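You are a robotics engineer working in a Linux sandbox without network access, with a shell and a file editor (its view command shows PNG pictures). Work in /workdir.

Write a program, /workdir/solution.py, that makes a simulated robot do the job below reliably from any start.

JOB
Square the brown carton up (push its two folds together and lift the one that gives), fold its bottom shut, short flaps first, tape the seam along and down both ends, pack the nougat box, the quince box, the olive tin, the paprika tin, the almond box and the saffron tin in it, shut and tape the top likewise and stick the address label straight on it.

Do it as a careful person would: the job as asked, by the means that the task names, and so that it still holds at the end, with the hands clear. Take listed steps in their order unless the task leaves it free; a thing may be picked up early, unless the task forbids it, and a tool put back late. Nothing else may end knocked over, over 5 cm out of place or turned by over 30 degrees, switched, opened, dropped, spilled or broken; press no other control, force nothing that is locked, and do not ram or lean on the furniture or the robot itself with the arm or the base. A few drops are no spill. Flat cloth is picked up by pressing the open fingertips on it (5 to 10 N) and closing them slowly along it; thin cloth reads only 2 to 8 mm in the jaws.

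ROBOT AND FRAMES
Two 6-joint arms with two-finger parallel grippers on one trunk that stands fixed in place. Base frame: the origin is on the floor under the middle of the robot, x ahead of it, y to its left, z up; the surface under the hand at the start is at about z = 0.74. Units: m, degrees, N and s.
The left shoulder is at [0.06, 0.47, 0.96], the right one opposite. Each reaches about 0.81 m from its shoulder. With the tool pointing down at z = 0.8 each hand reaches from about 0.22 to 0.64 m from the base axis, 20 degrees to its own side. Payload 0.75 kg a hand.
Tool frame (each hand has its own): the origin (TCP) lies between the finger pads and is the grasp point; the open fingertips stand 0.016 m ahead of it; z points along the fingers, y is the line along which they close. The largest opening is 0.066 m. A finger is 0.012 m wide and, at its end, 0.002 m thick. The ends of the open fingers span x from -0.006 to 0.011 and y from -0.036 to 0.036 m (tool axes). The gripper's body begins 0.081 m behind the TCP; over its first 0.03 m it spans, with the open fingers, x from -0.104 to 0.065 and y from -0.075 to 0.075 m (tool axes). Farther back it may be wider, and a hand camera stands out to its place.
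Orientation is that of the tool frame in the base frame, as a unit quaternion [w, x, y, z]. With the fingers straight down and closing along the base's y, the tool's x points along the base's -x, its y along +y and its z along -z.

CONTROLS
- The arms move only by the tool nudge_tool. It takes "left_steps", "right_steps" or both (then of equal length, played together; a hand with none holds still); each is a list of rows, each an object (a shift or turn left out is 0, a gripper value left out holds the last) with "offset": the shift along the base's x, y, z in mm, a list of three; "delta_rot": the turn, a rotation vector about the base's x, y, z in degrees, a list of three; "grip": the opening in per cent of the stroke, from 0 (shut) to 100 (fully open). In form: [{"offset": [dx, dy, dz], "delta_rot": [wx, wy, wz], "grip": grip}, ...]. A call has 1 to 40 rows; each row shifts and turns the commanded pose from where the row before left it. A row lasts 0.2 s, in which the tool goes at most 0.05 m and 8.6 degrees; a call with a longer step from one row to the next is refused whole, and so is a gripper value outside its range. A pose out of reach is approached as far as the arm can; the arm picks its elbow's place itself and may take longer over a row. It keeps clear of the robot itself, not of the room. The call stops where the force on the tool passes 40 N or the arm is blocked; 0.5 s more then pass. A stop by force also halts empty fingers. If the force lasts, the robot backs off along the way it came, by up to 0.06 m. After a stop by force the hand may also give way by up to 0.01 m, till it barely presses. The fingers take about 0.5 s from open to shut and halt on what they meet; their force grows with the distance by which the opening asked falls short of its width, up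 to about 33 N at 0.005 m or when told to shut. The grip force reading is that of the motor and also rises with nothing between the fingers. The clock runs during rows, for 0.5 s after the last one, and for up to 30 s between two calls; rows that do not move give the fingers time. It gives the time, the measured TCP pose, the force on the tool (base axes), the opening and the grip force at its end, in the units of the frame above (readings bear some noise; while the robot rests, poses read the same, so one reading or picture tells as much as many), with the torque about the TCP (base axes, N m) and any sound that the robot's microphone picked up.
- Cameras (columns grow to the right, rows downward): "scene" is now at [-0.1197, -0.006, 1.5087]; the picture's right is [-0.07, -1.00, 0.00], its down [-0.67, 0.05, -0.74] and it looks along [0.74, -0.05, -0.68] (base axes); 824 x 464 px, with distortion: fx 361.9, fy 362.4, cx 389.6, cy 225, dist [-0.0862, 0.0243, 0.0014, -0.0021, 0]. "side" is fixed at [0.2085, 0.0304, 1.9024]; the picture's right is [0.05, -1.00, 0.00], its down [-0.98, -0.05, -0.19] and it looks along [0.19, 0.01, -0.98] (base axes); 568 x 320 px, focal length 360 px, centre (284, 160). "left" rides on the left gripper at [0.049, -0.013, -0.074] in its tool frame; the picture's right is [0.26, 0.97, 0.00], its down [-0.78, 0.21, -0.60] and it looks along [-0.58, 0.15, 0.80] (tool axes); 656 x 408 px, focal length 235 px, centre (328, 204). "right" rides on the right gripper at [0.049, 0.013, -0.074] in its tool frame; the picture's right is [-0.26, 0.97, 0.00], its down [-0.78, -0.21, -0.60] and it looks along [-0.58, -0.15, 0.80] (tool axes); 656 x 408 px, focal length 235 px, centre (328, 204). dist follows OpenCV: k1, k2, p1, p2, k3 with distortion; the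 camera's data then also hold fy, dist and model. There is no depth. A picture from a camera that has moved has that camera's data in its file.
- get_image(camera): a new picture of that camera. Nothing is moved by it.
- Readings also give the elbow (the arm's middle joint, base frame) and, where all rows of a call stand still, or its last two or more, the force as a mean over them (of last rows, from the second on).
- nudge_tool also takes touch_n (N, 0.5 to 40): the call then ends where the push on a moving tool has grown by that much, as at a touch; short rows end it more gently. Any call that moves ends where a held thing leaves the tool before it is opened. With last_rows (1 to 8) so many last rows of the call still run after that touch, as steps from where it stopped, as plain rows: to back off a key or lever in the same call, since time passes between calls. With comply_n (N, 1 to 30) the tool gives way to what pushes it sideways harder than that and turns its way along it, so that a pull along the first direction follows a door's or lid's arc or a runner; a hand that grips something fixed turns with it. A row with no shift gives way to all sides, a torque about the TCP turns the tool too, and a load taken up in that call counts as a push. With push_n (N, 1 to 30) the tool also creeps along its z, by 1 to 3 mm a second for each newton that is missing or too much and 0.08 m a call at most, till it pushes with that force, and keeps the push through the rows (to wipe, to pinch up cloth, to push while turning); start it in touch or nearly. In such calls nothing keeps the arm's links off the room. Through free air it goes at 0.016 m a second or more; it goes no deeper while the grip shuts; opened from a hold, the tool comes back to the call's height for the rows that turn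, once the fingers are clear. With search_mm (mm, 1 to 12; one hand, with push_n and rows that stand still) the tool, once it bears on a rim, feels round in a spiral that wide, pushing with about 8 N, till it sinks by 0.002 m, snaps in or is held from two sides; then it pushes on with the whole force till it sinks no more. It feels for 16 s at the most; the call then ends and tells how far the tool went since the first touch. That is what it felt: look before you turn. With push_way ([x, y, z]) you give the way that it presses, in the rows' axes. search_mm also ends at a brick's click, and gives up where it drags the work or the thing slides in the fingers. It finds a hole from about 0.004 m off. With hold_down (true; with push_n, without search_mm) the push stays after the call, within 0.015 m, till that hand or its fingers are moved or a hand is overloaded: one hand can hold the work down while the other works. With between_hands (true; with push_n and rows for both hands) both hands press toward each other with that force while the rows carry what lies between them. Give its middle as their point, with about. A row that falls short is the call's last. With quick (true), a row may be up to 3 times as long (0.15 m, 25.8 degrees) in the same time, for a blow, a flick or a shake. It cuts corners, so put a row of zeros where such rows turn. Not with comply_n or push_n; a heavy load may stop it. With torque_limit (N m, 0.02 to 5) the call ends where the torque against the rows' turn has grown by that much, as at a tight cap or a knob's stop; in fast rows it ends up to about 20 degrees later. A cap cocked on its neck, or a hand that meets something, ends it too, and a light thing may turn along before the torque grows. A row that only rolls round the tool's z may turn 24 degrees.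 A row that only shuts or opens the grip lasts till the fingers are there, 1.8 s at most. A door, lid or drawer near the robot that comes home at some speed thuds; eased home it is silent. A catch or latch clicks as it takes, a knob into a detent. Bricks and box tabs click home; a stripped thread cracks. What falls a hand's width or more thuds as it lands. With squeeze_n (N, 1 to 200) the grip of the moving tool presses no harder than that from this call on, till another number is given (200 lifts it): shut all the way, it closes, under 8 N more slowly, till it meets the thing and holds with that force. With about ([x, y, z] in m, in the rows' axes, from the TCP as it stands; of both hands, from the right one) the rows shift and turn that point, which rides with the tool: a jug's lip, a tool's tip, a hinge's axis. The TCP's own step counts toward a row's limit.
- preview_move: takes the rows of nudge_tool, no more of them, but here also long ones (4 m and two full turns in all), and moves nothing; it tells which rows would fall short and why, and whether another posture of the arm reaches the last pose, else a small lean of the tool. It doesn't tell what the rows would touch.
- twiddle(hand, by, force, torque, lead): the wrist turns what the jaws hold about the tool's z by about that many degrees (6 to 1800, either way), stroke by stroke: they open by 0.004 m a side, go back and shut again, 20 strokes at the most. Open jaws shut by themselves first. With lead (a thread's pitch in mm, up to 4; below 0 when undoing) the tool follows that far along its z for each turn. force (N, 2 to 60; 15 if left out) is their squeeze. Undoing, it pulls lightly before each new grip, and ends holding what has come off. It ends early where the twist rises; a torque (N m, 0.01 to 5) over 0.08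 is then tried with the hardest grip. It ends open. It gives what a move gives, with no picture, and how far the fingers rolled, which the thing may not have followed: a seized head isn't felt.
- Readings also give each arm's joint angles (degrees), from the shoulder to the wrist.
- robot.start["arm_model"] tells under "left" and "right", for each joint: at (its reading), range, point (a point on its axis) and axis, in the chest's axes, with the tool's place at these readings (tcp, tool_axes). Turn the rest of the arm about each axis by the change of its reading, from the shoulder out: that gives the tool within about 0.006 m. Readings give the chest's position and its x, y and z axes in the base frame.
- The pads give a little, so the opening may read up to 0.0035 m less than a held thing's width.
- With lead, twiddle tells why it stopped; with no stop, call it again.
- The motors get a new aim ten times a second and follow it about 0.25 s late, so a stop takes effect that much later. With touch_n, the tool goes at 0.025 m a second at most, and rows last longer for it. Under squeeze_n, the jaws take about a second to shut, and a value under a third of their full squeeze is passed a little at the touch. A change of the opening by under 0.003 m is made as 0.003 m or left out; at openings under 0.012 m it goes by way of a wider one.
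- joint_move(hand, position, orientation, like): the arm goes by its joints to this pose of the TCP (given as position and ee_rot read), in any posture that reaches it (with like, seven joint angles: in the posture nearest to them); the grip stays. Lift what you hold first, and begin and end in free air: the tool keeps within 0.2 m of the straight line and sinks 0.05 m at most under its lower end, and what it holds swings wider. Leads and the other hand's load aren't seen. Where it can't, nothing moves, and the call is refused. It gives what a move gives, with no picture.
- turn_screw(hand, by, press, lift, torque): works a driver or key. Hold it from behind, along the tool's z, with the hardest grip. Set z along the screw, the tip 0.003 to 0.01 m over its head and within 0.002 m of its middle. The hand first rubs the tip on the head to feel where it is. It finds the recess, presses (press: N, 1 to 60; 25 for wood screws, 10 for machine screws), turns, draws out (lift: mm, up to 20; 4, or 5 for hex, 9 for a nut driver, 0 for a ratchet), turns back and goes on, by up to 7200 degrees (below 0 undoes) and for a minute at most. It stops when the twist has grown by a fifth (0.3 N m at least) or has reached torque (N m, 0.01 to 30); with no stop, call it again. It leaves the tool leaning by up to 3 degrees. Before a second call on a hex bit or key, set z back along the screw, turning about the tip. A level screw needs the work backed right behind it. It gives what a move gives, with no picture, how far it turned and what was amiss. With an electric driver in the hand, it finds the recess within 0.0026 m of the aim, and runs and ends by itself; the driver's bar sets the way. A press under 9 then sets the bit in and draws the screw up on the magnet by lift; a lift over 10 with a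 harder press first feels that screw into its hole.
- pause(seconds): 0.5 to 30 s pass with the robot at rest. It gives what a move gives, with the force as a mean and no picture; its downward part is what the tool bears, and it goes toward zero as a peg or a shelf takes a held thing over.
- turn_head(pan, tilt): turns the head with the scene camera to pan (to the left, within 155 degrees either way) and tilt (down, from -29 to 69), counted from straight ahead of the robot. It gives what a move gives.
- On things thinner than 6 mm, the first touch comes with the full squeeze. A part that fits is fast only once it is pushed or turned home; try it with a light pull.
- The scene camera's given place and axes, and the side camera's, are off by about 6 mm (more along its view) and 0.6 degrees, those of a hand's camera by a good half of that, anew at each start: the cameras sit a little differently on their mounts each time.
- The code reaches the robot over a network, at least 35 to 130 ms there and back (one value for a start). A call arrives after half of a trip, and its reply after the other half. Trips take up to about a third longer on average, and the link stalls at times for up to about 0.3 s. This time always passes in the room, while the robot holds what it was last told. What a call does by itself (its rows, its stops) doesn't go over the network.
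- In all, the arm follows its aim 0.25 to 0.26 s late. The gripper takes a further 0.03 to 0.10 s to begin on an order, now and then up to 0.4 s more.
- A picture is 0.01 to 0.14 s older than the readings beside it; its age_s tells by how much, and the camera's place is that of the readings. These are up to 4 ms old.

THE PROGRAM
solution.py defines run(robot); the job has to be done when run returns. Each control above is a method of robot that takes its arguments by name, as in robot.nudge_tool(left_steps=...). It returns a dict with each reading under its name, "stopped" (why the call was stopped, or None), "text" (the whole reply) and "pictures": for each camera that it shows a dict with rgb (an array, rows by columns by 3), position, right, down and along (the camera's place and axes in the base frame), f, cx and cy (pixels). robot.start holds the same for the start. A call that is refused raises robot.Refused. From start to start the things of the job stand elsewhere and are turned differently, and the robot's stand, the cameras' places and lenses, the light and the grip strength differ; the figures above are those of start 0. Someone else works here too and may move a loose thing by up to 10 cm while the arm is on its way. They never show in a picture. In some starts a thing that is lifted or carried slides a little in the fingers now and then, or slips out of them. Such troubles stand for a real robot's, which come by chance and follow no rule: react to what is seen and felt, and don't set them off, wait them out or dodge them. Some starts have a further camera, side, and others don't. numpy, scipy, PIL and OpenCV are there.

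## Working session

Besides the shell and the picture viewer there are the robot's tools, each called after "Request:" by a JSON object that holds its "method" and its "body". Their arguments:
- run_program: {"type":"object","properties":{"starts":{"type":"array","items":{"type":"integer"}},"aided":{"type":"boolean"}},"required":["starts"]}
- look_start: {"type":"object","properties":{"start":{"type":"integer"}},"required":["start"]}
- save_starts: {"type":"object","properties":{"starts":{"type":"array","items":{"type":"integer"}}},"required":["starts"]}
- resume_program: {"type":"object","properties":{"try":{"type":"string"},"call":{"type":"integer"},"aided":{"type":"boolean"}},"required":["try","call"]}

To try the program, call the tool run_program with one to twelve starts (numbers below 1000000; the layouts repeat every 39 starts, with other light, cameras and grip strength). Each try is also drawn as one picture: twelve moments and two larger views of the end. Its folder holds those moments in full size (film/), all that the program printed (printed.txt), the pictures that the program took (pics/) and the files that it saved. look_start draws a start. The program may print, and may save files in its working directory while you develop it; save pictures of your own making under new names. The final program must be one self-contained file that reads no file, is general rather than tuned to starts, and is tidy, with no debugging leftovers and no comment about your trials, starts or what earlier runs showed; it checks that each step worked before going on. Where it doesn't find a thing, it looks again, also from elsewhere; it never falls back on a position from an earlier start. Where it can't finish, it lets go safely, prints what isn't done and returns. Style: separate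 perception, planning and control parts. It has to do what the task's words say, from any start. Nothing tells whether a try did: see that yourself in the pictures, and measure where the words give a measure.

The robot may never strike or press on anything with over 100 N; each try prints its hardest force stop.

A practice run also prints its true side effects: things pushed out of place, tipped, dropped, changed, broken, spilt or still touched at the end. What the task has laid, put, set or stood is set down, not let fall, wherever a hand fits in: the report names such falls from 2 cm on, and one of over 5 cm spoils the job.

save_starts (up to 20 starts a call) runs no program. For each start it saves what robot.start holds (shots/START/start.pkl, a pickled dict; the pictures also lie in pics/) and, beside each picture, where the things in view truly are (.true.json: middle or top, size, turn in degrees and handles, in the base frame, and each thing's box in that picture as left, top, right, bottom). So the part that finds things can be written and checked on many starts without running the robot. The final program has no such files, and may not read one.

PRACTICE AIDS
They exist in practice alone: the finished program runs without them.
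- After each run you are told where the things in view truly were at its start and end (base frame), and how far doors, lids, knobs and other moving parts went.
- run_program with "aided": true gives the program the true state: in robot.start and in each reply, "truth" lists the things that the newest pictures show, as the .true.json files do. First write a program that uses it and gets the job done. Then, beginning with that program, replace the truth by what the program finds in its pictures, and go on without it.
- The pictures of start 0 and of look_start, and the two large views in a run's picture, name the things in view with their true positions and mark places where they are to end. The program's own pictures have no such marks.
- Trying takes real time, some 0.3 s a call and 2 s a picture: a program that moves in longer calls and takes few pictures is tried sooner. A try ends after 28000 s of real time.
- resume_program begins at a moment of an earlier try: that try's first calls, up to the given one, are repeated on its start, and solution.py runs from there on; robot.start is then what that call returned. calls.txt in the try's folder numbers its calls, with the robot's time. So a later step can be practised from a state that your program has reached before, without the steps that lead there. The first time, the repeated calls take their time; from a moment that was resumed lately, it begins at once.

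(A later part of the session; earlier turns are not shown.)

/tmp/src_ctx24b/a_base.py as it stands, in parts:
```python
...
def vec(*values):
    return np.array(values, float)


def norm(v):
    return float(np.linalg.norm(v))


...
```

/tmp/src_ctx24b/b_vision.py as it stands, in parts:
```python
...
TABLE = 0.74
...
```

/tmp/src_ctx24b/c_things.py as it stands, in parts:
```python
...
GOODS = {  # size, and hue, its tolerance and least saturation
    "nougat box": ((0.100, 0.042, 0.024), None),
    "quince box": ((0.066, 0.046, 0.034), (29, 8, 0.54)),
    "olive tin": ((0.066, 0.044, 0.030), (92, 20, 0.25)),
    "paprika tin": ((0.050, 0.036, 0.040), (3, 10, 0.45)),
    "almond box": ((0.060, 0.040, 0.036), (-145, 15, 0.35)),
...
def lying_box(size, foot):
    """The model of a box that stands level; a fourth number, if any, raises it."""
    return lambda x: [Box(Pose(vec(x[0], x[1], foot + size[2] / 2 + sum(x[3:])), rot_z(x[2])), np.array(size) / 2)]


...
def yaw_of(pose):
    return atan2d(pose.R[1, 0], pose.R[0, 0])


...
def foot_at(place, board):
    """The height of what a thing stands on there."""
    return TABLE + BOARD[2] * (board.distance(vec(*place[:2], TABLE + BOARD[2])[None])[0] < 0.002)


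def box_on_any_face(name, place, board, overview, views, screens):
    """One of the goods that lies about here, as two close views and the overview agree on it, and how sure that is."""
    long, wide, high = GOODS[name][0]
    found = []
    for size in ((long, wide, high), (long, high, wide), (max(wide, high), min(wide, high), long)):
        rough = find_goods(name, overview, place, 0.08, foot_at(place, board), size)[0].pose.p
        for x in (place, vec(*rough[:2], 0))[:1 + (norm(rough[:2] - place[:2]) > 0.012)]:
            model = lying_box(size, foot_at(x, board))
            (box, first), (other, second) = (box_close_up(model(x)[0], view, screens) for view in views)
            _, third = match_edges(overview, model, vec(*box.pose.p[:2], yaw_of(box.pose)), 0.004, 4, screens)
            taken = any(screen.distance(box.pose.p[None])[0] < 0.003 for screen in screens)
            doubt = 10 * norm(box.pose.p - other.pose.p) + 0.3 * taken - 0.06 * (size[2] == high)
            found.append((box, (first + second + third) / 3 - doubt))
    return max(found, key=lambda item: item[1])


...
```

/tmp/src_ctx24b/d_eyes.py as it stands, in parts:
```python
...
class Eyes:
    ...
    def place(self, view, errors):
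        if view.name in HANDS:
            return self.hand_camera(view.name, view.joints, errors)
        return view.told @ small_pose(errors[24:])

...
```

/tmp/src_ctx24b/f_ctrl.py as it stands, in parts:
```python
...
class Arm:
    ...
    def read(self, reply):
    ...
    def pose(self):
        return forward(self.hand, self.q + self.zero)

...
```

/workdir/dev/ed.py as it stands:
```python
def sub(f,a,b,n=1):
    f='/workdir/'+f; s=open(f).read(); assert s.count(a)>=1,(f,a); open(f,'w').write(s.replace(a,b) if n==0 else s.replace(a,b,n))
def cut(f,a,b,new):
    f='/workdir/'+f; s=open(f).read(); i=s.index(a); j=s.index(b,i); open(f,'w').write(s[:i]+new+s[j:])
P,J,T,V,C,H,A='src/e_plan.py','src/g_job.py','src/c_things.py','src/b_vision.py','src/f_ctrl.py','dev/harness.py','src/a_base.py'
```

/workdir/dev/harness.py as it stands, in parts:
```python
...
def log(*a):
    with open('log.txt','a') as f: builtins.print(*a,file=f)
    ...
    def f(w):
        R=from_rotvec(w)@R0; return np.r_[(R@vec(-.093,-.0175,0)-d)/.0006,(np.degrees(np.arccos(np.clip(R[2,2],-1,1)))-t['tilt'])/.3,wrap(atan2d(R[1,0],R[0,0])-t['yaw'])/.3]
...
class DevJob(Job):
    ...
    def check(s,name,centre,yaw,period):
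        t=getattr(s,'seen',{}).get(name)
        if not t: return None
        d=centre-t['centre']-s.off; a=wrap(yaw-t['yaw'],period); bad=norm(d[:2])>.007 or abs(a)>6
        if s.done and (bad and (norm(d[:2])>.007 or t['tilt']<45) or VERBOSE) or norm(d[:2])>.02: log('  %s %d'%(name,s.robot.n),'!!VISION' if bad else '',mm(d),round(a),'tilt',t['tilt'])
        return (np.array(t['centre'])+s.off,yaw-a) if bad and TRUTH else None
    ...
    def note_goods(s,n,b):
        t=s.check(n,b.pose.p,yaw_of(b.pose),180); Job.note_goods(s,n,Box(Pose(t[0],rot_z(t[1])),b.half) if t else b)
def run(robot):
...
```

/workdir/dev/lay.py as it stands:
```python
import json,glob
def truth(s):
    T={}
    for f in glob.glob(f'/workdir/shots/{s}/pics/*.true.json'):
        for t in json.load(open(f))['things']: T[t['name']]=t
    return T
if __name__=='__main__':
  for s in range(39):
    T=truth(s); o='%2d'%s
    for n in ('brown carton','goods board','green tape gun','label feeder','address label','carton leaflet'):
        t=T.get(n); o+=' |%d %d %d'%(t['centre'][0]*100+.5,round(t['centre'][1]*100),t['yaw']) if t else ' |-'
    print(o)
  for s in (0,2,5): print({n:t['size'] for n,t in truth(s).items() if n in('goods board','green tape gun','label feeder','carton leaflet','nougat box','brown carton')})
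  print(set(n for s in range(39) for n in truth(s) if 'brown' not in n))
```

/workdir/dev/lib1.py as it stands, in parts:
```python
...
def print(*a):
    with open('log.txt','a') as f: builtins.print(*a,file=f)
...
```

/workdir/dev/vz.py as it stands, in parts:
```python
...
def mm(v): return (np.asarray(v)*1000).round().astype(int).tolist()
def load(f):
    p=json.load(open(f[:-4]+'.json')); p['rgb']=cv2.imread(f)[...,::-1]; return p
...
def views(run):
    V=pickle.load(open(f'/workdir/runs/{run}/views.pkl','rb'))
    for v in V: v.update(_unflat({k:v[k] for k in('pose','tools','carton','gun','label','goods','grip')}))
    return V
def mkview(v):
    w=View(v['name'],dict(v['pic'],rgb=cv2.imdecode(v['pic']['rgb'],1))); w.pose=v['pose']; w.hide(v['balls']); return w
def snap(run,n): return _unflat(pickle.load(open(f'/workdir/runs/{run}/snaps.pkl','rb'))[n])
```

Request:
{"method": "run_program", "body": {"starts": [504,505,506,507], "aided": true}}

```text
start 504: the program ran to its end; ended at 1837 s after 940 calls; force stops 3, the hardest at 49 N; side effects: none; picture: runs/139_start504/film.png
truly, at the start (base frame, m): brown carton middle [0.437, -0.027, 0.742], turned -87.0 degrees; nougat box middle [0.559, 0.32, 0.762], turned -57.0 degrees; brown carton inside top [0.394, -0.029, 0.813], turned -87.0 degrees; quince box middle [0.463, 0.319, 0.767], turned -57.0 degrees; olive tin middle [0.52, 0.232, 0.765], turned -57.0 degrees; paprika tin middle [0.391, 0.284, 0.77], turned -57.0 degrees; almond box middle [0.454, 0.188, 0.768], turned -57.0 degrees; saffron tin middle [0.369, 0.201, 0.762], turned -57.0 degrees; address label middle [0.452, -0.55, 0.815], turned -75.0 degrees; goods board middle [0.475, 0.265, 0.745], turned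 -57.0 degrees; brown carton left bottom flap middle [0.355, 0.004, 0.748], turned to 0.0 degrees (shut 90.0, open 0.0); brown carton left wall middle [0.435, 0.008, 0.748], turned to 2.0 degrees (shut 90.0, open 0.0); brown carton front bottom flap middle [0.353, -0.031, 0.742], turned to 0.0 degrees (shut 90.0, open 0.0); brown carton back bottom flap middle [0.359, -0.171, 0.751], turned to 0.0 degrees (shut 90.0, open 0.0); brown carton left top flap middle [0.515, 0.012, 0.748], turned to 0.0 degrees (shut 90.0, open 0.0); brown carton back wall middle [0.443, -0.167, 0.751], turned to 178.0 degrees (shut 90.0, open 0.0)
truly, at the end (base frame, m): brown carton middle [0.333, 0.019, 0.79], turned 27.0 degrees; nougat box middle [0.421, -0.028, 0.759], turned -64.0 degrees; brown carton inside top [0.365, -0.045, 0.748], turned 27.0 degrees; quince box middle [0.38, -0.073, 0.76], turned 117.0 degrees; olive tin middle [0.304, -0.05, 0.762], turned -65.0 degrees; paprika tin middle [0.336, -0.013, 0.761], turned 118.0 degrees; almond box middle [0.377, -0.077, 0.795], turned -58.0 degrees; address label middle [0.383, -0.077, 0.84], turned -64.0 degrees; label feeder middle [0.489, -0.54, 0.777], turned -75.0 degrees; green tape gun middle [0.457, -0.354, 0.769], turned 14.0 degrees; goods board middle [0.475, 0.265, 0.745], turned -57.0 degrees
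truly, parts that move: brown carton left bottom flap turns from 90 (shut) to 0 (open) degrees: 0 at the start, 0 to 143.6 on the way, 89.7 at the end; brown carton left wall turns from 90 (shut) to 0 (open) degrees: 2 at the start, 2 to 135 on the way, 89.4 at the end; brown carton front bottom flap turns from 90 (shut) to 0 (open) degrees: 0 at the start, -1.6 to 91.2 on the way, 90 at the end; brown carton back bottom flap turns from 90 (shut) to 0 (open) degrees: 0 at the start, -8.3 to 91.3 on the way, 90 at the end; brown carton left top flap turns from 90 (shut) to 0 (open) degrees: 0 at the start, 0 to 138.7 on the way, 91.4 at the end; brown carton back wall turns from 90 (shut) to 0 (open) degrees: 178 at the start, 45 to 178 on the way, 90.6 at the end; brown carton front top flap turns from 90 (shut) to 0 (open) degrees: 0 at the start, -127.6 to 90.6 on the way, 90.4 at the end; brown carton back top flap turns from 90 (shut) to 0 (open) degrees: 0 at the start, -130.2 to 90.6 on the way, 90.4 at the end

start 505: the program ran to its end; ended at 1404 s after 729 calls; force stops 0; side effects: none; picture: runs/139_start505/film.png
truly, at the start (base frame, m): brown carton middle [0.403, 0.084, 0.742], turned -102.0 degrees; nougat box middle [0.535, 0.52, 0.762], turned 10.0 degrees; brown carton inside top [0.362, 0.093, 0.813], turned -102.0 degrees; quince box middle [0.498, 0.432, 0.767], turned 10.0 degrees; olive tin middle [0.601, 0.45, 0.765], turned 10.0 degrees; paprika tin middle [0.503, 0.351, 0.77], turned 10.0 degrees; almond box middle [0.615, 0.372, 0.768], turned 10.0 degrees; saffron tin middle [0.57, 0.298, 0.762], turned 10.0 degrees; address label middle [0.474, -0.426, 0.815], turned -101.0 degrees; brown carton back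 bottom flap middle [0.292, -0.035, 0.751], turned to 0.0 degrees (shut 90.0, open 0.0); brown carton back wall middle [0.374, -0.053, 0.751], turned to 178.0 degrees (shut 90.0, open 0.0); brown carton front bottom flap middle [0.321, 0.102, 0.742], turned to 0.0 degrees (shut 90.0, open 0.0); brown carton left bottom flap middle [0.332, 0.135, 0.748], turned to 0.0 degrees (shut 90.0, open 0.0); brown carton left wall middle [0.41, 0.119, 0.748], turned to 2.0 degrees (shut 90.0, open 0.0); brown carton back top flap middle [0.456, -0.07, 0.751], turned to 0.0 degrees (shut 90.0, open 0.0); brown carton front top flap middle [0.485, 0.067, 0.742], turned to 0.0 degrees (shut 90.0, open 0.0)
truly, at the end (base frame, m): brown carton middle [0.338, 0.021, 0.79], turned 27.0 degrees; nougat box middle [0.423, -0.023, 0.759], turned 116.0 degrees; quince box middle [0.385, -0.073, 0.76], turned -63.0 degrees; olive tin middle [0.306, -0.05, 0.762], turned 118.0 degrees; paprika tin middle [0.353, -0.006, 0.763], turned 118.0 degrees; almond box middle [0.386, -0.072, 0.795], turned -64.0 degrees; saffron tin middle [0.35, -0.002, 0.795], turned 117.0 degrees; address label middle [0.39, -0.074, 0.84], turned -63.0 degrees; label feeder middle [0.511, -0.434, 0.777], turned -101.0 degrees; goods board middle [0.553, 0.421, 0.745], turned 10.0 degrees; green tape gun middle [0.463, -0.255, 0.769], turned 0.0 degrees
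truly, parts that move: brown carton back bottom flap turns from 90 (shut) to 0 (open) degrees: 0 at the start, -10.1 to 90.7 on the way, 90 at the end; brown carton back wall turns from 90 (shut) to 0 (open) degrees: 178 at the start, 45 to 178 on the way, 89.8 at the end; brown carton front bottom flap turns from 90 (shut) to 0 (open) degrees: 0 at the start, -2.1 to 90.7 on the way, 90 at the end; brown carton left bottom flap turns from 90 (shut) to 0 (open) degrees: 0 at the start, 0 to 140.1 on the way, 89.7 at the end; brown carton left wall turns from 90 (shut) to 0 (open) degrees: 2 at the start, 2 to 135 on the way, 90.2 at the end; brown carton back top flap turns from 90 (shut) to 0 (open) degrees: 0 at the start, -129.3 to 90.7 on the way, 90.5 at the end; brown carton front top flap turns from 90 (shut) to 0 (open) degrees: 0 at the start, -120.9 to 90.7 on the way, 90.5 at the end; brown carton left top flap turns from 90 (shut) to 0 (open) degrees: 0 at the start, 0 to 139.1 on the way, 92 at the end

start 506: the program ran to its end; ended at 1452 s after 749 calls; force stops 0; side effects: none; picture: runs/139_start506/film.png
truly, at the start (base frame, m): brown carton middle [0.346, 0.182, 0.742], turned -64.0 degrees; nougat box middle [0.376, 0.448, 0.762], turned 84.0 degrees; brown carton inside top [0.308, 0.164, 0.813], turned -64.0 degrees; quince box middle [0.45, 0.388, 0.767], turned 84.0 degrees; olive tin middle [0.461, 0.491, 0.765], turned 84.0 degrees; paprika tin middle [0.529, 0.369, 0.77], turned 84.0 degrees; almond box middle [0.541, 0.483, 0.768], turned 84.0 degrees; saffron tin middle [0.598, 0.419, 0.762], turned 84.0 degrees; address label middle [0.402, -0.481, 0.815], turned -56.0 degrees; brown carton back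 bottom flap middle [0.331, 0.02, 0.751], turned to 0.0 degrees (shut 90.0, open 0.0); brown carton front bottom flap middle [0.271, 0.146, 0.742], turned to 0.0 degrees (shut 90.0, open 0.0); brown carton back wall middle [0.407, 0.056, 0.751], turned to 178.0 degrees (shut 90.0, open 0.0); brown carton left bottom flap middle [0.259, 0.18, 0.748], turned to 0.0 degrees (shut 90.0, open 0.0); brown carton left wall middle [0.331, 0.214, 0.748], turned to 2.0 degrees (shut 90.0, open 0.0); brown carton back top flap middle [0.482, 0.093, 0.751], turned to 0.0 degrees (shut 90.0, open 0.0); brown carton front top flap middle [0.422, 0.219, 0.742], turned to 0.0 degrees (shut 90.0, open 0.0)
truly, at the end (base frame, m): brown carton middle [0.328, 0.019, 0.79], turned 30.0 degrees; nougat box middle [0.416, -0.025, 0.759], turned -61.0 degrees; brown carton inside top [0.364, -0.044, 0.748], turned 30.0 degrees; quince box middle [0.376, -0.07, 0.76], turned 121.0 degrees; olive tin middle [0.305, -0.058, 0.762], turned -60.0 degrees; paprika tin middle [0.342, -0.011, 0.763], turned 120.0 degrees; almond box middle [0.375, -0.069, 0.795], turned -61.0 degrees; saffron tin middle [0.337, -0.005, 0.795], turned -60.0 degrees; address label middle [0.386, -0.073, 0.84], turned -60.0 degrees; label feeder middle [0.433, -0.46, 0.777], turned -56.0 degrees; goods board middle [0.476, 0.437, 0.745], turned 84.0 degrees; green tape gun middle [0.457, -0.253, 0.769], turned 5.0 degrees
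truly, parts that move: brown carton back bottom flap turns from 90 (shut) to 0 (open) degrees: 0 at the start, -9.2 to 90.8 on the way, 90 at the end; brown carton front bottom flap turns from 90 (shut) to 0 (open) degrees: 0 at the start, -3.3 to 90.8 on the way, 90 at the end; brown carton back wall turns from 90 (shut) to 0 (open) degrees: 178 at the start, 45 to 178 on the way, 90 at the end; brown carton left bottom flap turns from 90 (shut) to 0 (open) degrees: 0 at the start, 0 to 139.7 on the way, 89.7 at the end; brown carton left wall turns from 90 (shut) to 0 (open) degrees: 2 at the start, 2 to 135 on the way, 90 at the end; brown carton back top flap turns from 90 (shut) to 0 (open) degrees: 0 at the start, -127.1 to 91.1 on the way, 90.8 at the end; brown carton front top flap turns from 90 (shut) to 0 (open) degrees: 0 at the start, -124.7 to 91.1 on the way, 90.8 at the end; brown carton left top flap turns from 90 (shut) to 0 (open) degrees: 0 at the start, 0 to 139.5 on the way, 96.5 at the end

start 507: the program ran to its end; ended at 1767 s after 927 calls; force stops 0; side effects: none; picture: runs/139_start507/film.png
truly, at the start (base frame, m): brown carton middle [0.407, 0.092, 0.742], turned -74.0 degrees; nougat box middle [0.468, 0.385, 0.762], turned 109.0 degrees; brown carton inside top [0.366, 0.081, 0.813], turned -74.0 degrees; quince box middle [0.56, 0.361, 0.767], turned 109.0 degrees; olive tin middle [0.527, 0.46, 0.765], turned 109.0 degrees; paprika tin middle [0.639, 0.378, 0.77], turned 109.0 degrees; almond box middle [0.602, 0.486, 0.768], turned 109.0 degrees; saffron tin middle [0.681, 0.452, 0.762], turned 109.0 degrees; address label middle [0.487, -0.44, 0.815], turned -65.0 degrees; brown carton back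 bottom flap middle [0.365, -0.065, 0.751], turned to 0.0 degrees (shut 90.0, open 0.0); brown carton front bottom flap middle [0.326, 0.069, 0.742], turned to 0.0 degrees (shut 90.0, open 0.0); brown carton left bottom flap middle [0.32, 0.104, 0.748], turned to 0.0 degrees (shut 90.0, open 0.0); brown carton back wall middle [0.446, -0.042, 0.751], turned to 178.0 degrees (shut 90.0, open 0.0); brown carton left wall middle [0.397, 0.126, 0.748], turned to 2.0 degrees (shut 90.0, open 0.0); brown carton back top flap middle [0.526, -0.018, 0.751], turned to 0.0 degrees (shut 90.0, open 0.0); brown carton front top flap middle [0.487, 0.116, 0.742], turned to 0.0 degrees (shut 90.0, open 0.0)
truly, at the end (base frame, m): brown carton middle [0.34, 0.019, 0.79], turned 28.0 degrees; brown carton inside top [0.373, -0.045, 0.748], turned 28.0 degrees; quince box middle [0.388, -0.072, 0.76], turned -63.0 degrees; olive tin middle [0.307, -0.053, 0.762], turned -64.0 degrees; paprika tin middle [0.353, -0.009, 0.763], turned 119.0 degrees; almond box middle [0.387, -0.072, 0.795], turned -63.0 degrees; saffron tin middle [0.354, -0.009, 0.795], turned 117.0 degrees; address label middle [0.389, -0.076, 0.84], turned -63.0 degrees; label feeder middle [0.522, -0.424, 0.777], turned -65.0 degrees; goods board middle [0.562, 0.417, 0.745], turned 109.0 degrees; green tape gun middle [0.445, -0.243, 0.769], turned 8.0 degrees
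truly, parts that move: brown carton back bottom flap turns from 90 (shut) to 0 (open) degrees: 0 at the start, -9.8 to 90.7 on the way, 90 at the end; brown carton front bottom flap turns from 90 (shut) to 0 (open) degrees: 0 at the start, -1.4 to 90.7 on the way, 90 at the end; brown carton left bottom flap turns from 90 (shut) to 0 (open) degrees: 0 at the start, 0 to 136.9 on the way, 89.7 at the end; brown carton back wall turns from 90 (shut) to 0 (open) degrees: 178 at the start, 45 to 178 on the way, 90.3 at the end; brown carton left wall turns from 90 (shut) to 0 (open) degrees: 2 at the start, 2 to 135 on the way, 89.7 at the end; brown carton back top flap turns from 90 (shut) to 0 (open) degrees: 0 at the start, -125.7 to 90.5 on the way, 90.3 at the end; brown carton front top flap turns from 90 (shut) to 0 (open) degrees: 0 at the start, -123.4 to 90.5 on the way, 90.3 at the end; brown carton left top flap turns from 90 (shut) to 0 (open) degrees: 0 at the start, -1.1 to 139.1 on the way, 90 at the end
```

```bash
cd /workdir && for d in runs/139_*; do echo; echo "## $d"; sed 's/ call / /; s/ t[0-9]*$//; s/  */ /g; s/<dictcomp> //' $d/log.txt | grep -v "abreast\|span True\|POP \| far \|^flat\| gun [0-9]\|felt\|^==" | sed 's/taped True.*/taped/' | cut -c1-110 | tr '\n' ';'; done
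```

```text
## runs/139_start504
 INJECT 46 line_up lay_ready; olive tin 50 !!VISION [3, 1, 0] -6 tilt 0; almond box 50 !!VISION [4, 2, 0] -13 tilt 0; saffron tin 50 !!VISION [2, 0, 0] -8 tilt 0; INJECT 85 line_up carry_out; olive tin 89 !!VISION [3, 1, 0] -6 tilt 0; almond box 89 !!VISION [4, 2, 0] -13 tilt 0; saffron tin 89 !!VISION [2, 0, 0] -8 tilt 0; INJECT 102 line_up fold_short_flaps; olive tin 106 !!VISION [3, 1, 0] -6 tilt 0; almond box 106 !!VISION [4, 2, 0] -13 tilt 0; saffron tin 106 !!VISION [2, 0, 0] -8 tilt 0; which 202 on [395, -51] y-84 c92.0 [78, 4, 88, 0] !!VISION on [396, -55] y-84 c87.5 [76, 4, 88, -3]; INJECT 245 line_up shut_long_flaps; olive tin 249 !!VISION [3, 1, 0] -6 tilt 0; almond box 249 !!VISION [4, 2, 0] -13 tilt 0; saffron tin 249 !!VISION [2, 0, 0] -8 tilt 0; INJECT 273 line_up ready_gun; olive tin 277 !!VISION [3, 1, 0] -6 tilt 0; almond box 277 !!VISION [4, 2, 0] -13 tilt 0; saffron tin 277 !!VISION [2, 0, 0] -8 tilt 0; take_stock 278 on [378, -93] y28 c90.1 [90, 90, 87, 53] !!VISION on [378, -94] y27 c90.4 [90, 53, 90, 78]; tape 282 on [378, -93] y28 c90.1 [90, 53, 87, 53] !!VISION on [377, -94] y27 c90.6 [90, 52, 90, 78]; line_up 285 on [378, -93] y28 c90.1 [87, 53, 87, 53] !!VISION on [377, -94] y27 c90.3 [90, 52, 90, 78]; span_long_flaps 301 on [377, -90] y28 c90.0 [103, 91, 103, 91] !!VISION on [377, -91] y27 c90.1 [90, 90, 90, ; !316 t640 send stopped in row 4 (right hand): the held thing left the tool; the commanded [-0.8, 2.6, 4.9] [-; taped; INJECT 399 line_up bring_to; olive tin 403 !!VISION [3, 1, 0] -6 tilt 0; almond box 403 !!VISION [4, 2, 0] -13 tilt 0; saffron tin 403 !!VISION [2, 0, 0] -8 tilt 0; INJECT 439 line_up pack_all; olive tin 443 !!VISION [3, 1, 0] -6 tilt 0; almond box 443 !!VISION [4, 2, 0] -13 tilt 0; saffron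 tin 443 !!VISION [2, 0, 0] -8 tilt 0; paprika tin 524 !!VISION [-30, -11, 0] 84 tilt 0; dropped 531 paprika tin True [50, 36, 40] [462, 315, 770] true ([462, 315, 770], 0); !542 t1034 send stopped in row 12 (left hand): the held thing left the tool; the commanded [0.3, -1.5, -0.1] ; paprika tin 544 !!VISION [44, 12, -41] -25 tilt 90; paprika tin 548 !!VISION [40, 4, -41] 75 tilt 90; dropped 548 paprika tin True [50, 36, 40] [508, 197, 770] true ([468, 193, 811], 90); paprika tin 551 !!VISION [43, 16, -41] -21 tilt 90; paprika tin 554 !!VISION [41, 17, -41] -14 tilt 90; paprika tin 560 !!VISION [36, 16, -41] -14 tilt 90; paprika tin 565 !!VISION [43, 15, -41] -47 tilt 90; paprika tin 569 !!VISION [37, 17, -41] 62 tilt 90; dropped 571 paprika tin True [50, 36, 40] [496, 213, 770] true ([459, 196, 811], 90); paprika tin 574 !!VISION [39, 15, -41] -42 tilt 90; paprika tin 577 !!VISION [37, 16, -41] -36 tilt 90; paprika tin 581 !!VISION [36, 16, -41] -35 tilt 90; !591 t1114 send stopped in row 6 (left hand): the force on the tool passed its limit at 49 [-1.1, 2.0, 1.9] [; dropped 595 paprika tin False [50, 36, 40] [495, 212, 770] true ([330, 44, 870], 80); !628 t1169 send stopped in row 6 (left hand): the force on the tool passed its limit at 42 [0.7, -1.5, 2.7] [; !637 t1179 send stopped in row 6 (left hand): the force on the tool passed its limit at 42 [-0.4, 1.2, 5.6] [; line_up 641 up [393, -46] y34 c90.0 [0, -80, 0, -75] d [-1, -1] -0.3 0.5; INJECT 650 line_up carry_out; INJECT 737 line_up bring_to; INJECT 777 line_up ready_gun; take_stock 782 up [362, -43] y26 c91.4 [90, 90, 90, 38] !!VISION up [361, -42] y26 c91.4 [89, 39, 89, 37]; taped; INJECT 894 line_up stick_label; take_stock 899 up [368, -45] y27 c92.2 [90, 89, 90, 89] !!VISION up [365, -46] y27 c92.2 [90, 71, 90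, 83]; line_up 920 up [368, -45] y27 c90.6 [92, 90, 92, 90] !!VISION up [366, -46] y26 c91.5 [90, 71, 90, 83];cpu 134;
## runs/139_start505
 INJECT 47 line_up pop_open; paprika tin 51 !!VISION [-4, 3, 0] 6 tilt 0; almond box 51 !!VISION [-2, 3, 0] 10 tilt 0; saffron tin 51 !!VISION [-1, 3, 0] 11 tilt 0; lying 52 ? ly [389, 18] y-101 c1.8 ; INJECT 79 line_up carry_out; paprika tin 83 !!VISION [-4, 3, 0] 6 tilt 0; almond box 83 !!VISION [-2, 3, 0] 10 tilt 0; saffron tin 83 !!VISION [-1, 3, 0] 11 tilt 0; INJECT 99 line_up fold_short_flaps; paprika tin 105 !!VISION [-4, 3, 0] 6 tilt 0; almond box 105 !!VISION [-2, 3, 0] 10 tilt 0; saffron tin 105 !!VISION [-1, 3, 0] 11 tilt 0; INJECT 141 line_up bring_to; paprika tin 145 !!VISION [-4, 3, 0] 6 tilt 0; almond box 145 !!VISION [-2, 3, 0] 10 tilt 0; saffron tin 145 !!VISION [-1, 3, 0] 11 tilt 0; INJECT 189 ready_gun carry_out; paprika tin 199 !!VISION [-4, 3, 0] 6 tilt 0; almond box 199 !!VISION [-2, 3, 0] 10 tilt 0; saffron tin 199 !!VISION [-1, 3, 0] 11 tilt 0; take_stock 200 on [371, -66] y26 c90.4 [90, 90, 87, 53] !!VISION on [370, -67] y27 c91.1 [90, 54, 90, 52]; taped; INJECT 300 line_up bring_to; paprika tin 304 !!VISION [-4, 3, 0] 6 tilt 0; almond box 304 !!VISION [-2, 3, 0] 10 tilt 0; saffron tin 304 !!VISION [-1, 3, 0] 11 tilt 0; bring_to 324 ? on [402, 10] y32 c91.2 [90, 84, 90, 87]; INJECT 343 line_up pack_all; paprika tin 347 !!VISION [-4, 3, 0] 6 tilt 0; almond box 347 !!VISION [-2, 3, 0] 10 tilt 0; saffron tin 347 !!VISION [-1, 3, 0] 11 tilt 0; quince box 391 !!VISION [-4, -2, 0] -14 tilt 0; quince box 394 !!VISION [0, 8, 0] -10 tilt 0; dropped 398 quince box True [66, 46, 34] [519, 519, 767] true ([522, 519, 767], 0); INJECT 482 line_up carry_out; INJECT 507 line_up raise_long_flaps; bring_to 545 ? up [370, -43]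 y28 c90.8 [83, 5, 84, 10]; INJECT 577 ready_gun carry_out; take_stock 588 ? up [371, -41] y28 c90.5 [89, 42, 89, 38]; tape 592 ? up [371, -42] y28 c90.5 [88, 42, 88, 38]; bare_part 676 ? up [373, -42] y28 c90.4 [90, 89, 90, 89]; taped; INJECT 685 line_up stick_label; take_stock 690 ? up [372, -42] y28 c90.3 [90, 85, 90, 86];cpu 116;
## runs/139_start506
 INJECT 46 line_up lay_ready; olive tin 50 !!VISION [5, 1, 0] -10 tilt 0; paprika tin 50 !!VISION [2, 1, 0] -22 tilt 0; almond box 50 !!VISION [6, 0, 0] -14 tilt 0; saffron tin 50 !!VISION [7, 1, 0] 42 tilt 0; lying 84 ? ly [406, 50] y-79 c2.4 ; lying 108 ly [402, 58] y-79 c90.3 d [-2, -1] -0.2 -0.3; INJECT 108 line_up carry_out; olive tin 112 !!VISION [5, 1, 0] -10 tilt 0; paprika tin 112 !!VISION [2, 1, 0] -22 tilt 0; almond box 112 !!VISION [6, 0, 0] -14 tilt 0; saffron tin 112 !!VISION [7, 1, 0] 42 tilt 0; INJECT 125 line_up fold_short_flaps; olive tin 129 !!VISION [5, 1, 0] -10 tilt 0; paprika tin 129 !!VISION [2, 1, 0] -22 tilt 0; almond box 129 !!VISION [6, 0, 0] -14 tilt 0; saffron tin 129 !!VISION [7, 1, 0] 42 tilt 0; INJECT 163 line_up bring_to; olive tin 167 !!VISION [5, 1, 0] -10 tilt 0; paprika tin 167 !!VISION [2, 1, 0] -22 tilt 0; almond box 167 !!VISION [6, 0, 0] -14 tilt 0; saffron tin 167 !!VISION [7, 1, 0] 42 tilt 0; INJECT 201 line_up ready_gun; olive tin 205 !!VISION [5, 1, 0] -10 tilt 0; paprika tin 205 !!VISION [2, 1, 0] -22 tilt 0; almond box 205 !!VISION [6, 0, 0] -14 tilt 0; saffron tin 205 !!VISION [7, 1, 0] 42 tilt 0; take_stock 206 on [376, -83] y29 c89.7 [90, 90, 87, 53] !!VISION on [372, -83] y28 c90.2 [90, 54, 90, 51]; taped; INJECT 301 line_up bring_to; olive tin 305 !!VISION [5, 1, 0] -10 tilt 0; paprika tin 305 !!VISION [2, 1, 0] -22 tilt 0; almond box 305 !!VISION [6, 0, 0] -14 tilt 0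; saffron tin 305 !!VISION [7, 1, 0] 42 tilt 0; bring_to 321 ? on [400, 9] y32 c90.7 [90, 86, 90, 90]; INJECT 406 line_up pack; almond box 410 !!VISION [6, 0, 0] -14 tilt 0; saffron tin 410 !!VISION [7, 1, 0] 42 tilt 0; INJECT 472 line_up carry_out; which 495 ? up [393, 25] y33 c90.4 [84, -71, 84, -76]; fold_short_flaps 496 ? up [394, 25] y33 c90.2 [85, -71, 85, -75]; raise_long_flaps 508 ? up [388, 24] y36 c91.1 [85, 5, 85, 10]; INJECT 524 line_up shut_long_flaps; INJECT 601 put_gun_down tape; tape 618 up [370, -43] y29 c91.3 [90, 86, 90, 86] !!VISION up [366, -44] y28 c91.3 [90, 71, 90, 82]; line_up 621 up [370, -43] y29 c90.1 [90, 91, 99, 91] !!VISION up [365, -45] y28 c92.4 [90, 71, 90, 82]; taped; INJECT 704 line_up stick_label;cpu 127;
## runs/139_start507
 INJECT 53 put_gun_down move_gun; olive tin 63 !!VISION [1, 2, 0] 10 tilt 0; almond box 63 !!VISION [2, 1, 0] 8 tilt 0; saffron tin 63 !!VISION [-1, 2, 0] 9 tilt 0; lying 64 ? ly [422, 26] y-74 c1.8 ; INJECT 84 line_up lay_ready; olive tin 88 !!VISION [1, 2, 0] 10 tilt 0; almond box 88 !!VISION [2, 1, 0] 8 tilt 0; saffron tin 88 !!VISION [-1, 2, 0] 9 tilt 0; lying 89 ? ly [422, 26] y-74 c1.8 ; lay_ready 99 ly [419, 34] y-90 c2.0 d [-1, -1] 0.2 0.6; lying 129 ly [398, 46] y-98 c91.2 d [-1, -1] -0.0 -0.6; INJECT 129 line_up carry_out; olive tin 133 !!VISION [1, 2, 0] 10 tilt 0; almond box 133 !!VISION [2, 1, 0] 8 tilt 0; saffron tin 133 !!VISION [-1, 2, 0] 9 tilt 0; INJECT 146 line_up fold_short_flaps; olive tin 150 !!VISION [1, 2, 0] 10 tilt 0; almond box 150 !!VISION [2, 1, 0] 8 tilt 0; saffron tin 150 !!VISION [-1, 2, 0] 9 tilt 0; INJECT 282 line_up shut_long_flaps; olive tin 286 !!VISION [1, 2, 0] 10 tilt 0; almond box 286 !!VISION [2, 1, 0] 8 tilt 0; saffron tin 286 !!VISION [-1, 2, 0] 9 tilt 0; INJECT 353 put_gun_down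 tape; olive tin 365 !!VISION [1, 2, 0] 10 tilt 0; almond box 365 !!VISION [2, 1, 0] 8 tilt 0; saffron tin 365 !!VISION [-1, 2, 0] 9 tilt 0; tape 370 on [364, -70] y27 c89.6 [90, 84, 94, 91] !!VISION on [360, -72] y27 c91.6 [90, 67, 90, 83]; line_up 375 on [364, -71] y27 c89.6 [94, 91, 94, 91] !!VISION on [360, -72] y27 c91.6 [90, 67, 90, 83]; line_up 389 on [368, -73] y28 c89.6 [93, 91, 93, 91] !!VISION on [366, -76] y27 c91.8 [90, 67, 90, 83]; taped; INJECT 476 line_up bring_to; olive tin 480 !!VISION [1, 2, 0] 10 tilt 0; almond box 480 !!VISION [2, 1, 0] 8 tilt 0; saffron tin 480 !!VISION [-1, 2, 0] 9 tilt 0; bring_to 500 ? on [399, 10] y33 c90.7 [90, 82, 90, 86]; INJECT 520 line_up pack_all; olive tin 524 !!VISION [1, 2, 0] 10 tilt 0; almond box 524 !!VISION [2, 1, 0] 8 tilt 0; saffron tin 524 !!VISION [-1, 2, 0] 9 tilt 0; INJECT 651 line_up carry_out; INJECT 689 line_up bring_to; INJECT 778 put_gun_down tape; take_stock 791 up [369, -44] y27 c92.0 [90, 89, 90, 89] !!VISION up [366, -45] y28 c92.0 [90, 71, 90, 84]; line_up 798 up [369, -43] y27 c90.3 [90, 90, 91, 90] !!VISION up [366, -46] y27 c92.7 [90, 71, 90, 83]; taped; INJECT 880 line_up stick_label; take_stock 885 up [370, -44] y28 c91.8 [90, 89, 90, 89] !!VISION up [367, -46] y28 c91.8 [90, 71, 90, 83]; line_up 907 up [369, -44] y28 c90.3 [91, 90, 91, 90] !!VISION up [366, -46] y28 c91.9 [90, 71, 90, 83];cpu 153;
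```

```bash
cd /workdir && export PYTHONPATH=dev:tmp:$PYTHONPATH OMP_NUM_THREADS=1 && python3 - <<'E'
from ed import *
sub(T,'''    long, wide, high = GOODS[name][0]
    found = []
''','''    long, wide, high = GOODS[name][0]
    perches = [(box.pose.p * (1, 1, 0), box.pose.p[2] + box.half[2]) for box in screens if norm(box.pose.p[:2] - place[:2]) < 0.08]
    found = []
''')
sub(T,'''        for x in (place, vec(*rough[:2], 0))[:1 + (norm(rough[:2] - place[:2]) > 0.012)]:
            model = lying_box(size, foot_at(x, board))
''','''        spots = (place, vec(*rough[:2], 0))[:1 + (norm(rough[:2] - place[:2]) > 0.012)]
        for x, foot in [(spot, foot_at(spot, board)) for spot in spots] + perches:
            model = lying_box(size, foot)
''')
sub(T,"+ 0.3 * taken - 0.06 * (size[2] == high)","+ 0.3 * taken + 0.1 * (foot > TABLE + 0.02) - 0.06 * (size[2] == high)")
sub(T,'"""One of the goods that lies about here, as two close views and the overview agree on it, and how sure that is."""','"""One of the goods about here, even on top of another, as two close views and the overview agree, and how sure that is."""')
sub(H,"t=s.check(n,b.pose.p,yaw_of(b.pose),180);","t=sys._getframe(1).f_code.co_name!='take_stock' and s.check(n,b.pose.p,yaw_of(b.pose),180);")
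E
cat > tmp/p5.py <<'E'
from vz import *
from multiprocessing import Pool
def one(run):
    o=[]
    try: V=views(run); S=pickle.load(open(f'runs/{run}/snaps.pkl','rb')); board=snap(run,max(S))['room'].things['board'][0]
    except Exception as e: return o
    for i,v in enumerate(V[:-2]):
        if v['name']=='scene' and 'find_dropped' in v['by'] and 'find_dropped' in V[i+2]['by'] and V[i+2]['name']=='left':
            G=V[i+1]['goods']; name=next(iter(G)); t=v['T'].get(name)
            if not t: continue
            b=G[name]; f,s=box_on_any_face(name,vec(*b.pose.p[:2],yaw_of(b.pose)),board,mkview(v),[mkview(V[i+1]),mkview(V[i+2])],[x for n,x in G.items() if n!=name])
            d=f.pose.p-t['centre']-v['off']; o.append('%s %d %s t%d %s %.2f'%(run,v['n'],name[:3],t['tilt'],mm(d),s) if norm(d)>.006 or s<.5 or t['centre'][2]>.79 else '')
    return o
R=[f.split('/')[1] for f in sorted(glob.glob('runs/1[0-9][0-9]_*/log.txt')) if 'dropped' in open(f).read()]
with Pool(4) as p: o=sum(p.map(one,R),[]); print(len(o),*filter(None,o),sep='\n')
E
timeout 560 python3 tmp/p5.py
```

```text
67
106_start127 127 qui t90 [-5, 12, -16] 0.42
106_start127 146 oli t0 [-7, 4, 0] 0.76
106_start128 200 oli t0 [-3, 7, 0] 0.76
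106_start128 238 pap t0 [-6, 17, 5] 0.42
106_start128 377 saf t180 [-9, 5, 0] 0.67
120_start402 359 oli t0 [-6, 12, 0] 0.56
120_start408 340 pap t0 [-5, 5, 0] 0.57
120_start408 360 pap t90 [-3, 6, 2] 0.81
139_start504 544 pap t90 [-3, 1, 0] 0.78
139_start504 565 pap t90 [-2, -2, 0] 0.70
```

```bash
cd /workdir && cat src/*.py > solution.py && rm -rf /tmp/src_ctx24c && cp -r src /tmp/src_ctx24c && python3 tmp/unused.py && grep -c -i "truth\|trial\|debug\|pickle" solution.py; md5sum solution.py
```

```text
unused ['run']
undefined set()
edges {'step'}
blocks {'eye', 'beyond'}
axes {'angle'}
axes {'angle'}
3144 143
0
d5d4afb60097c75a028331e5ceeb5545  solution.py
```

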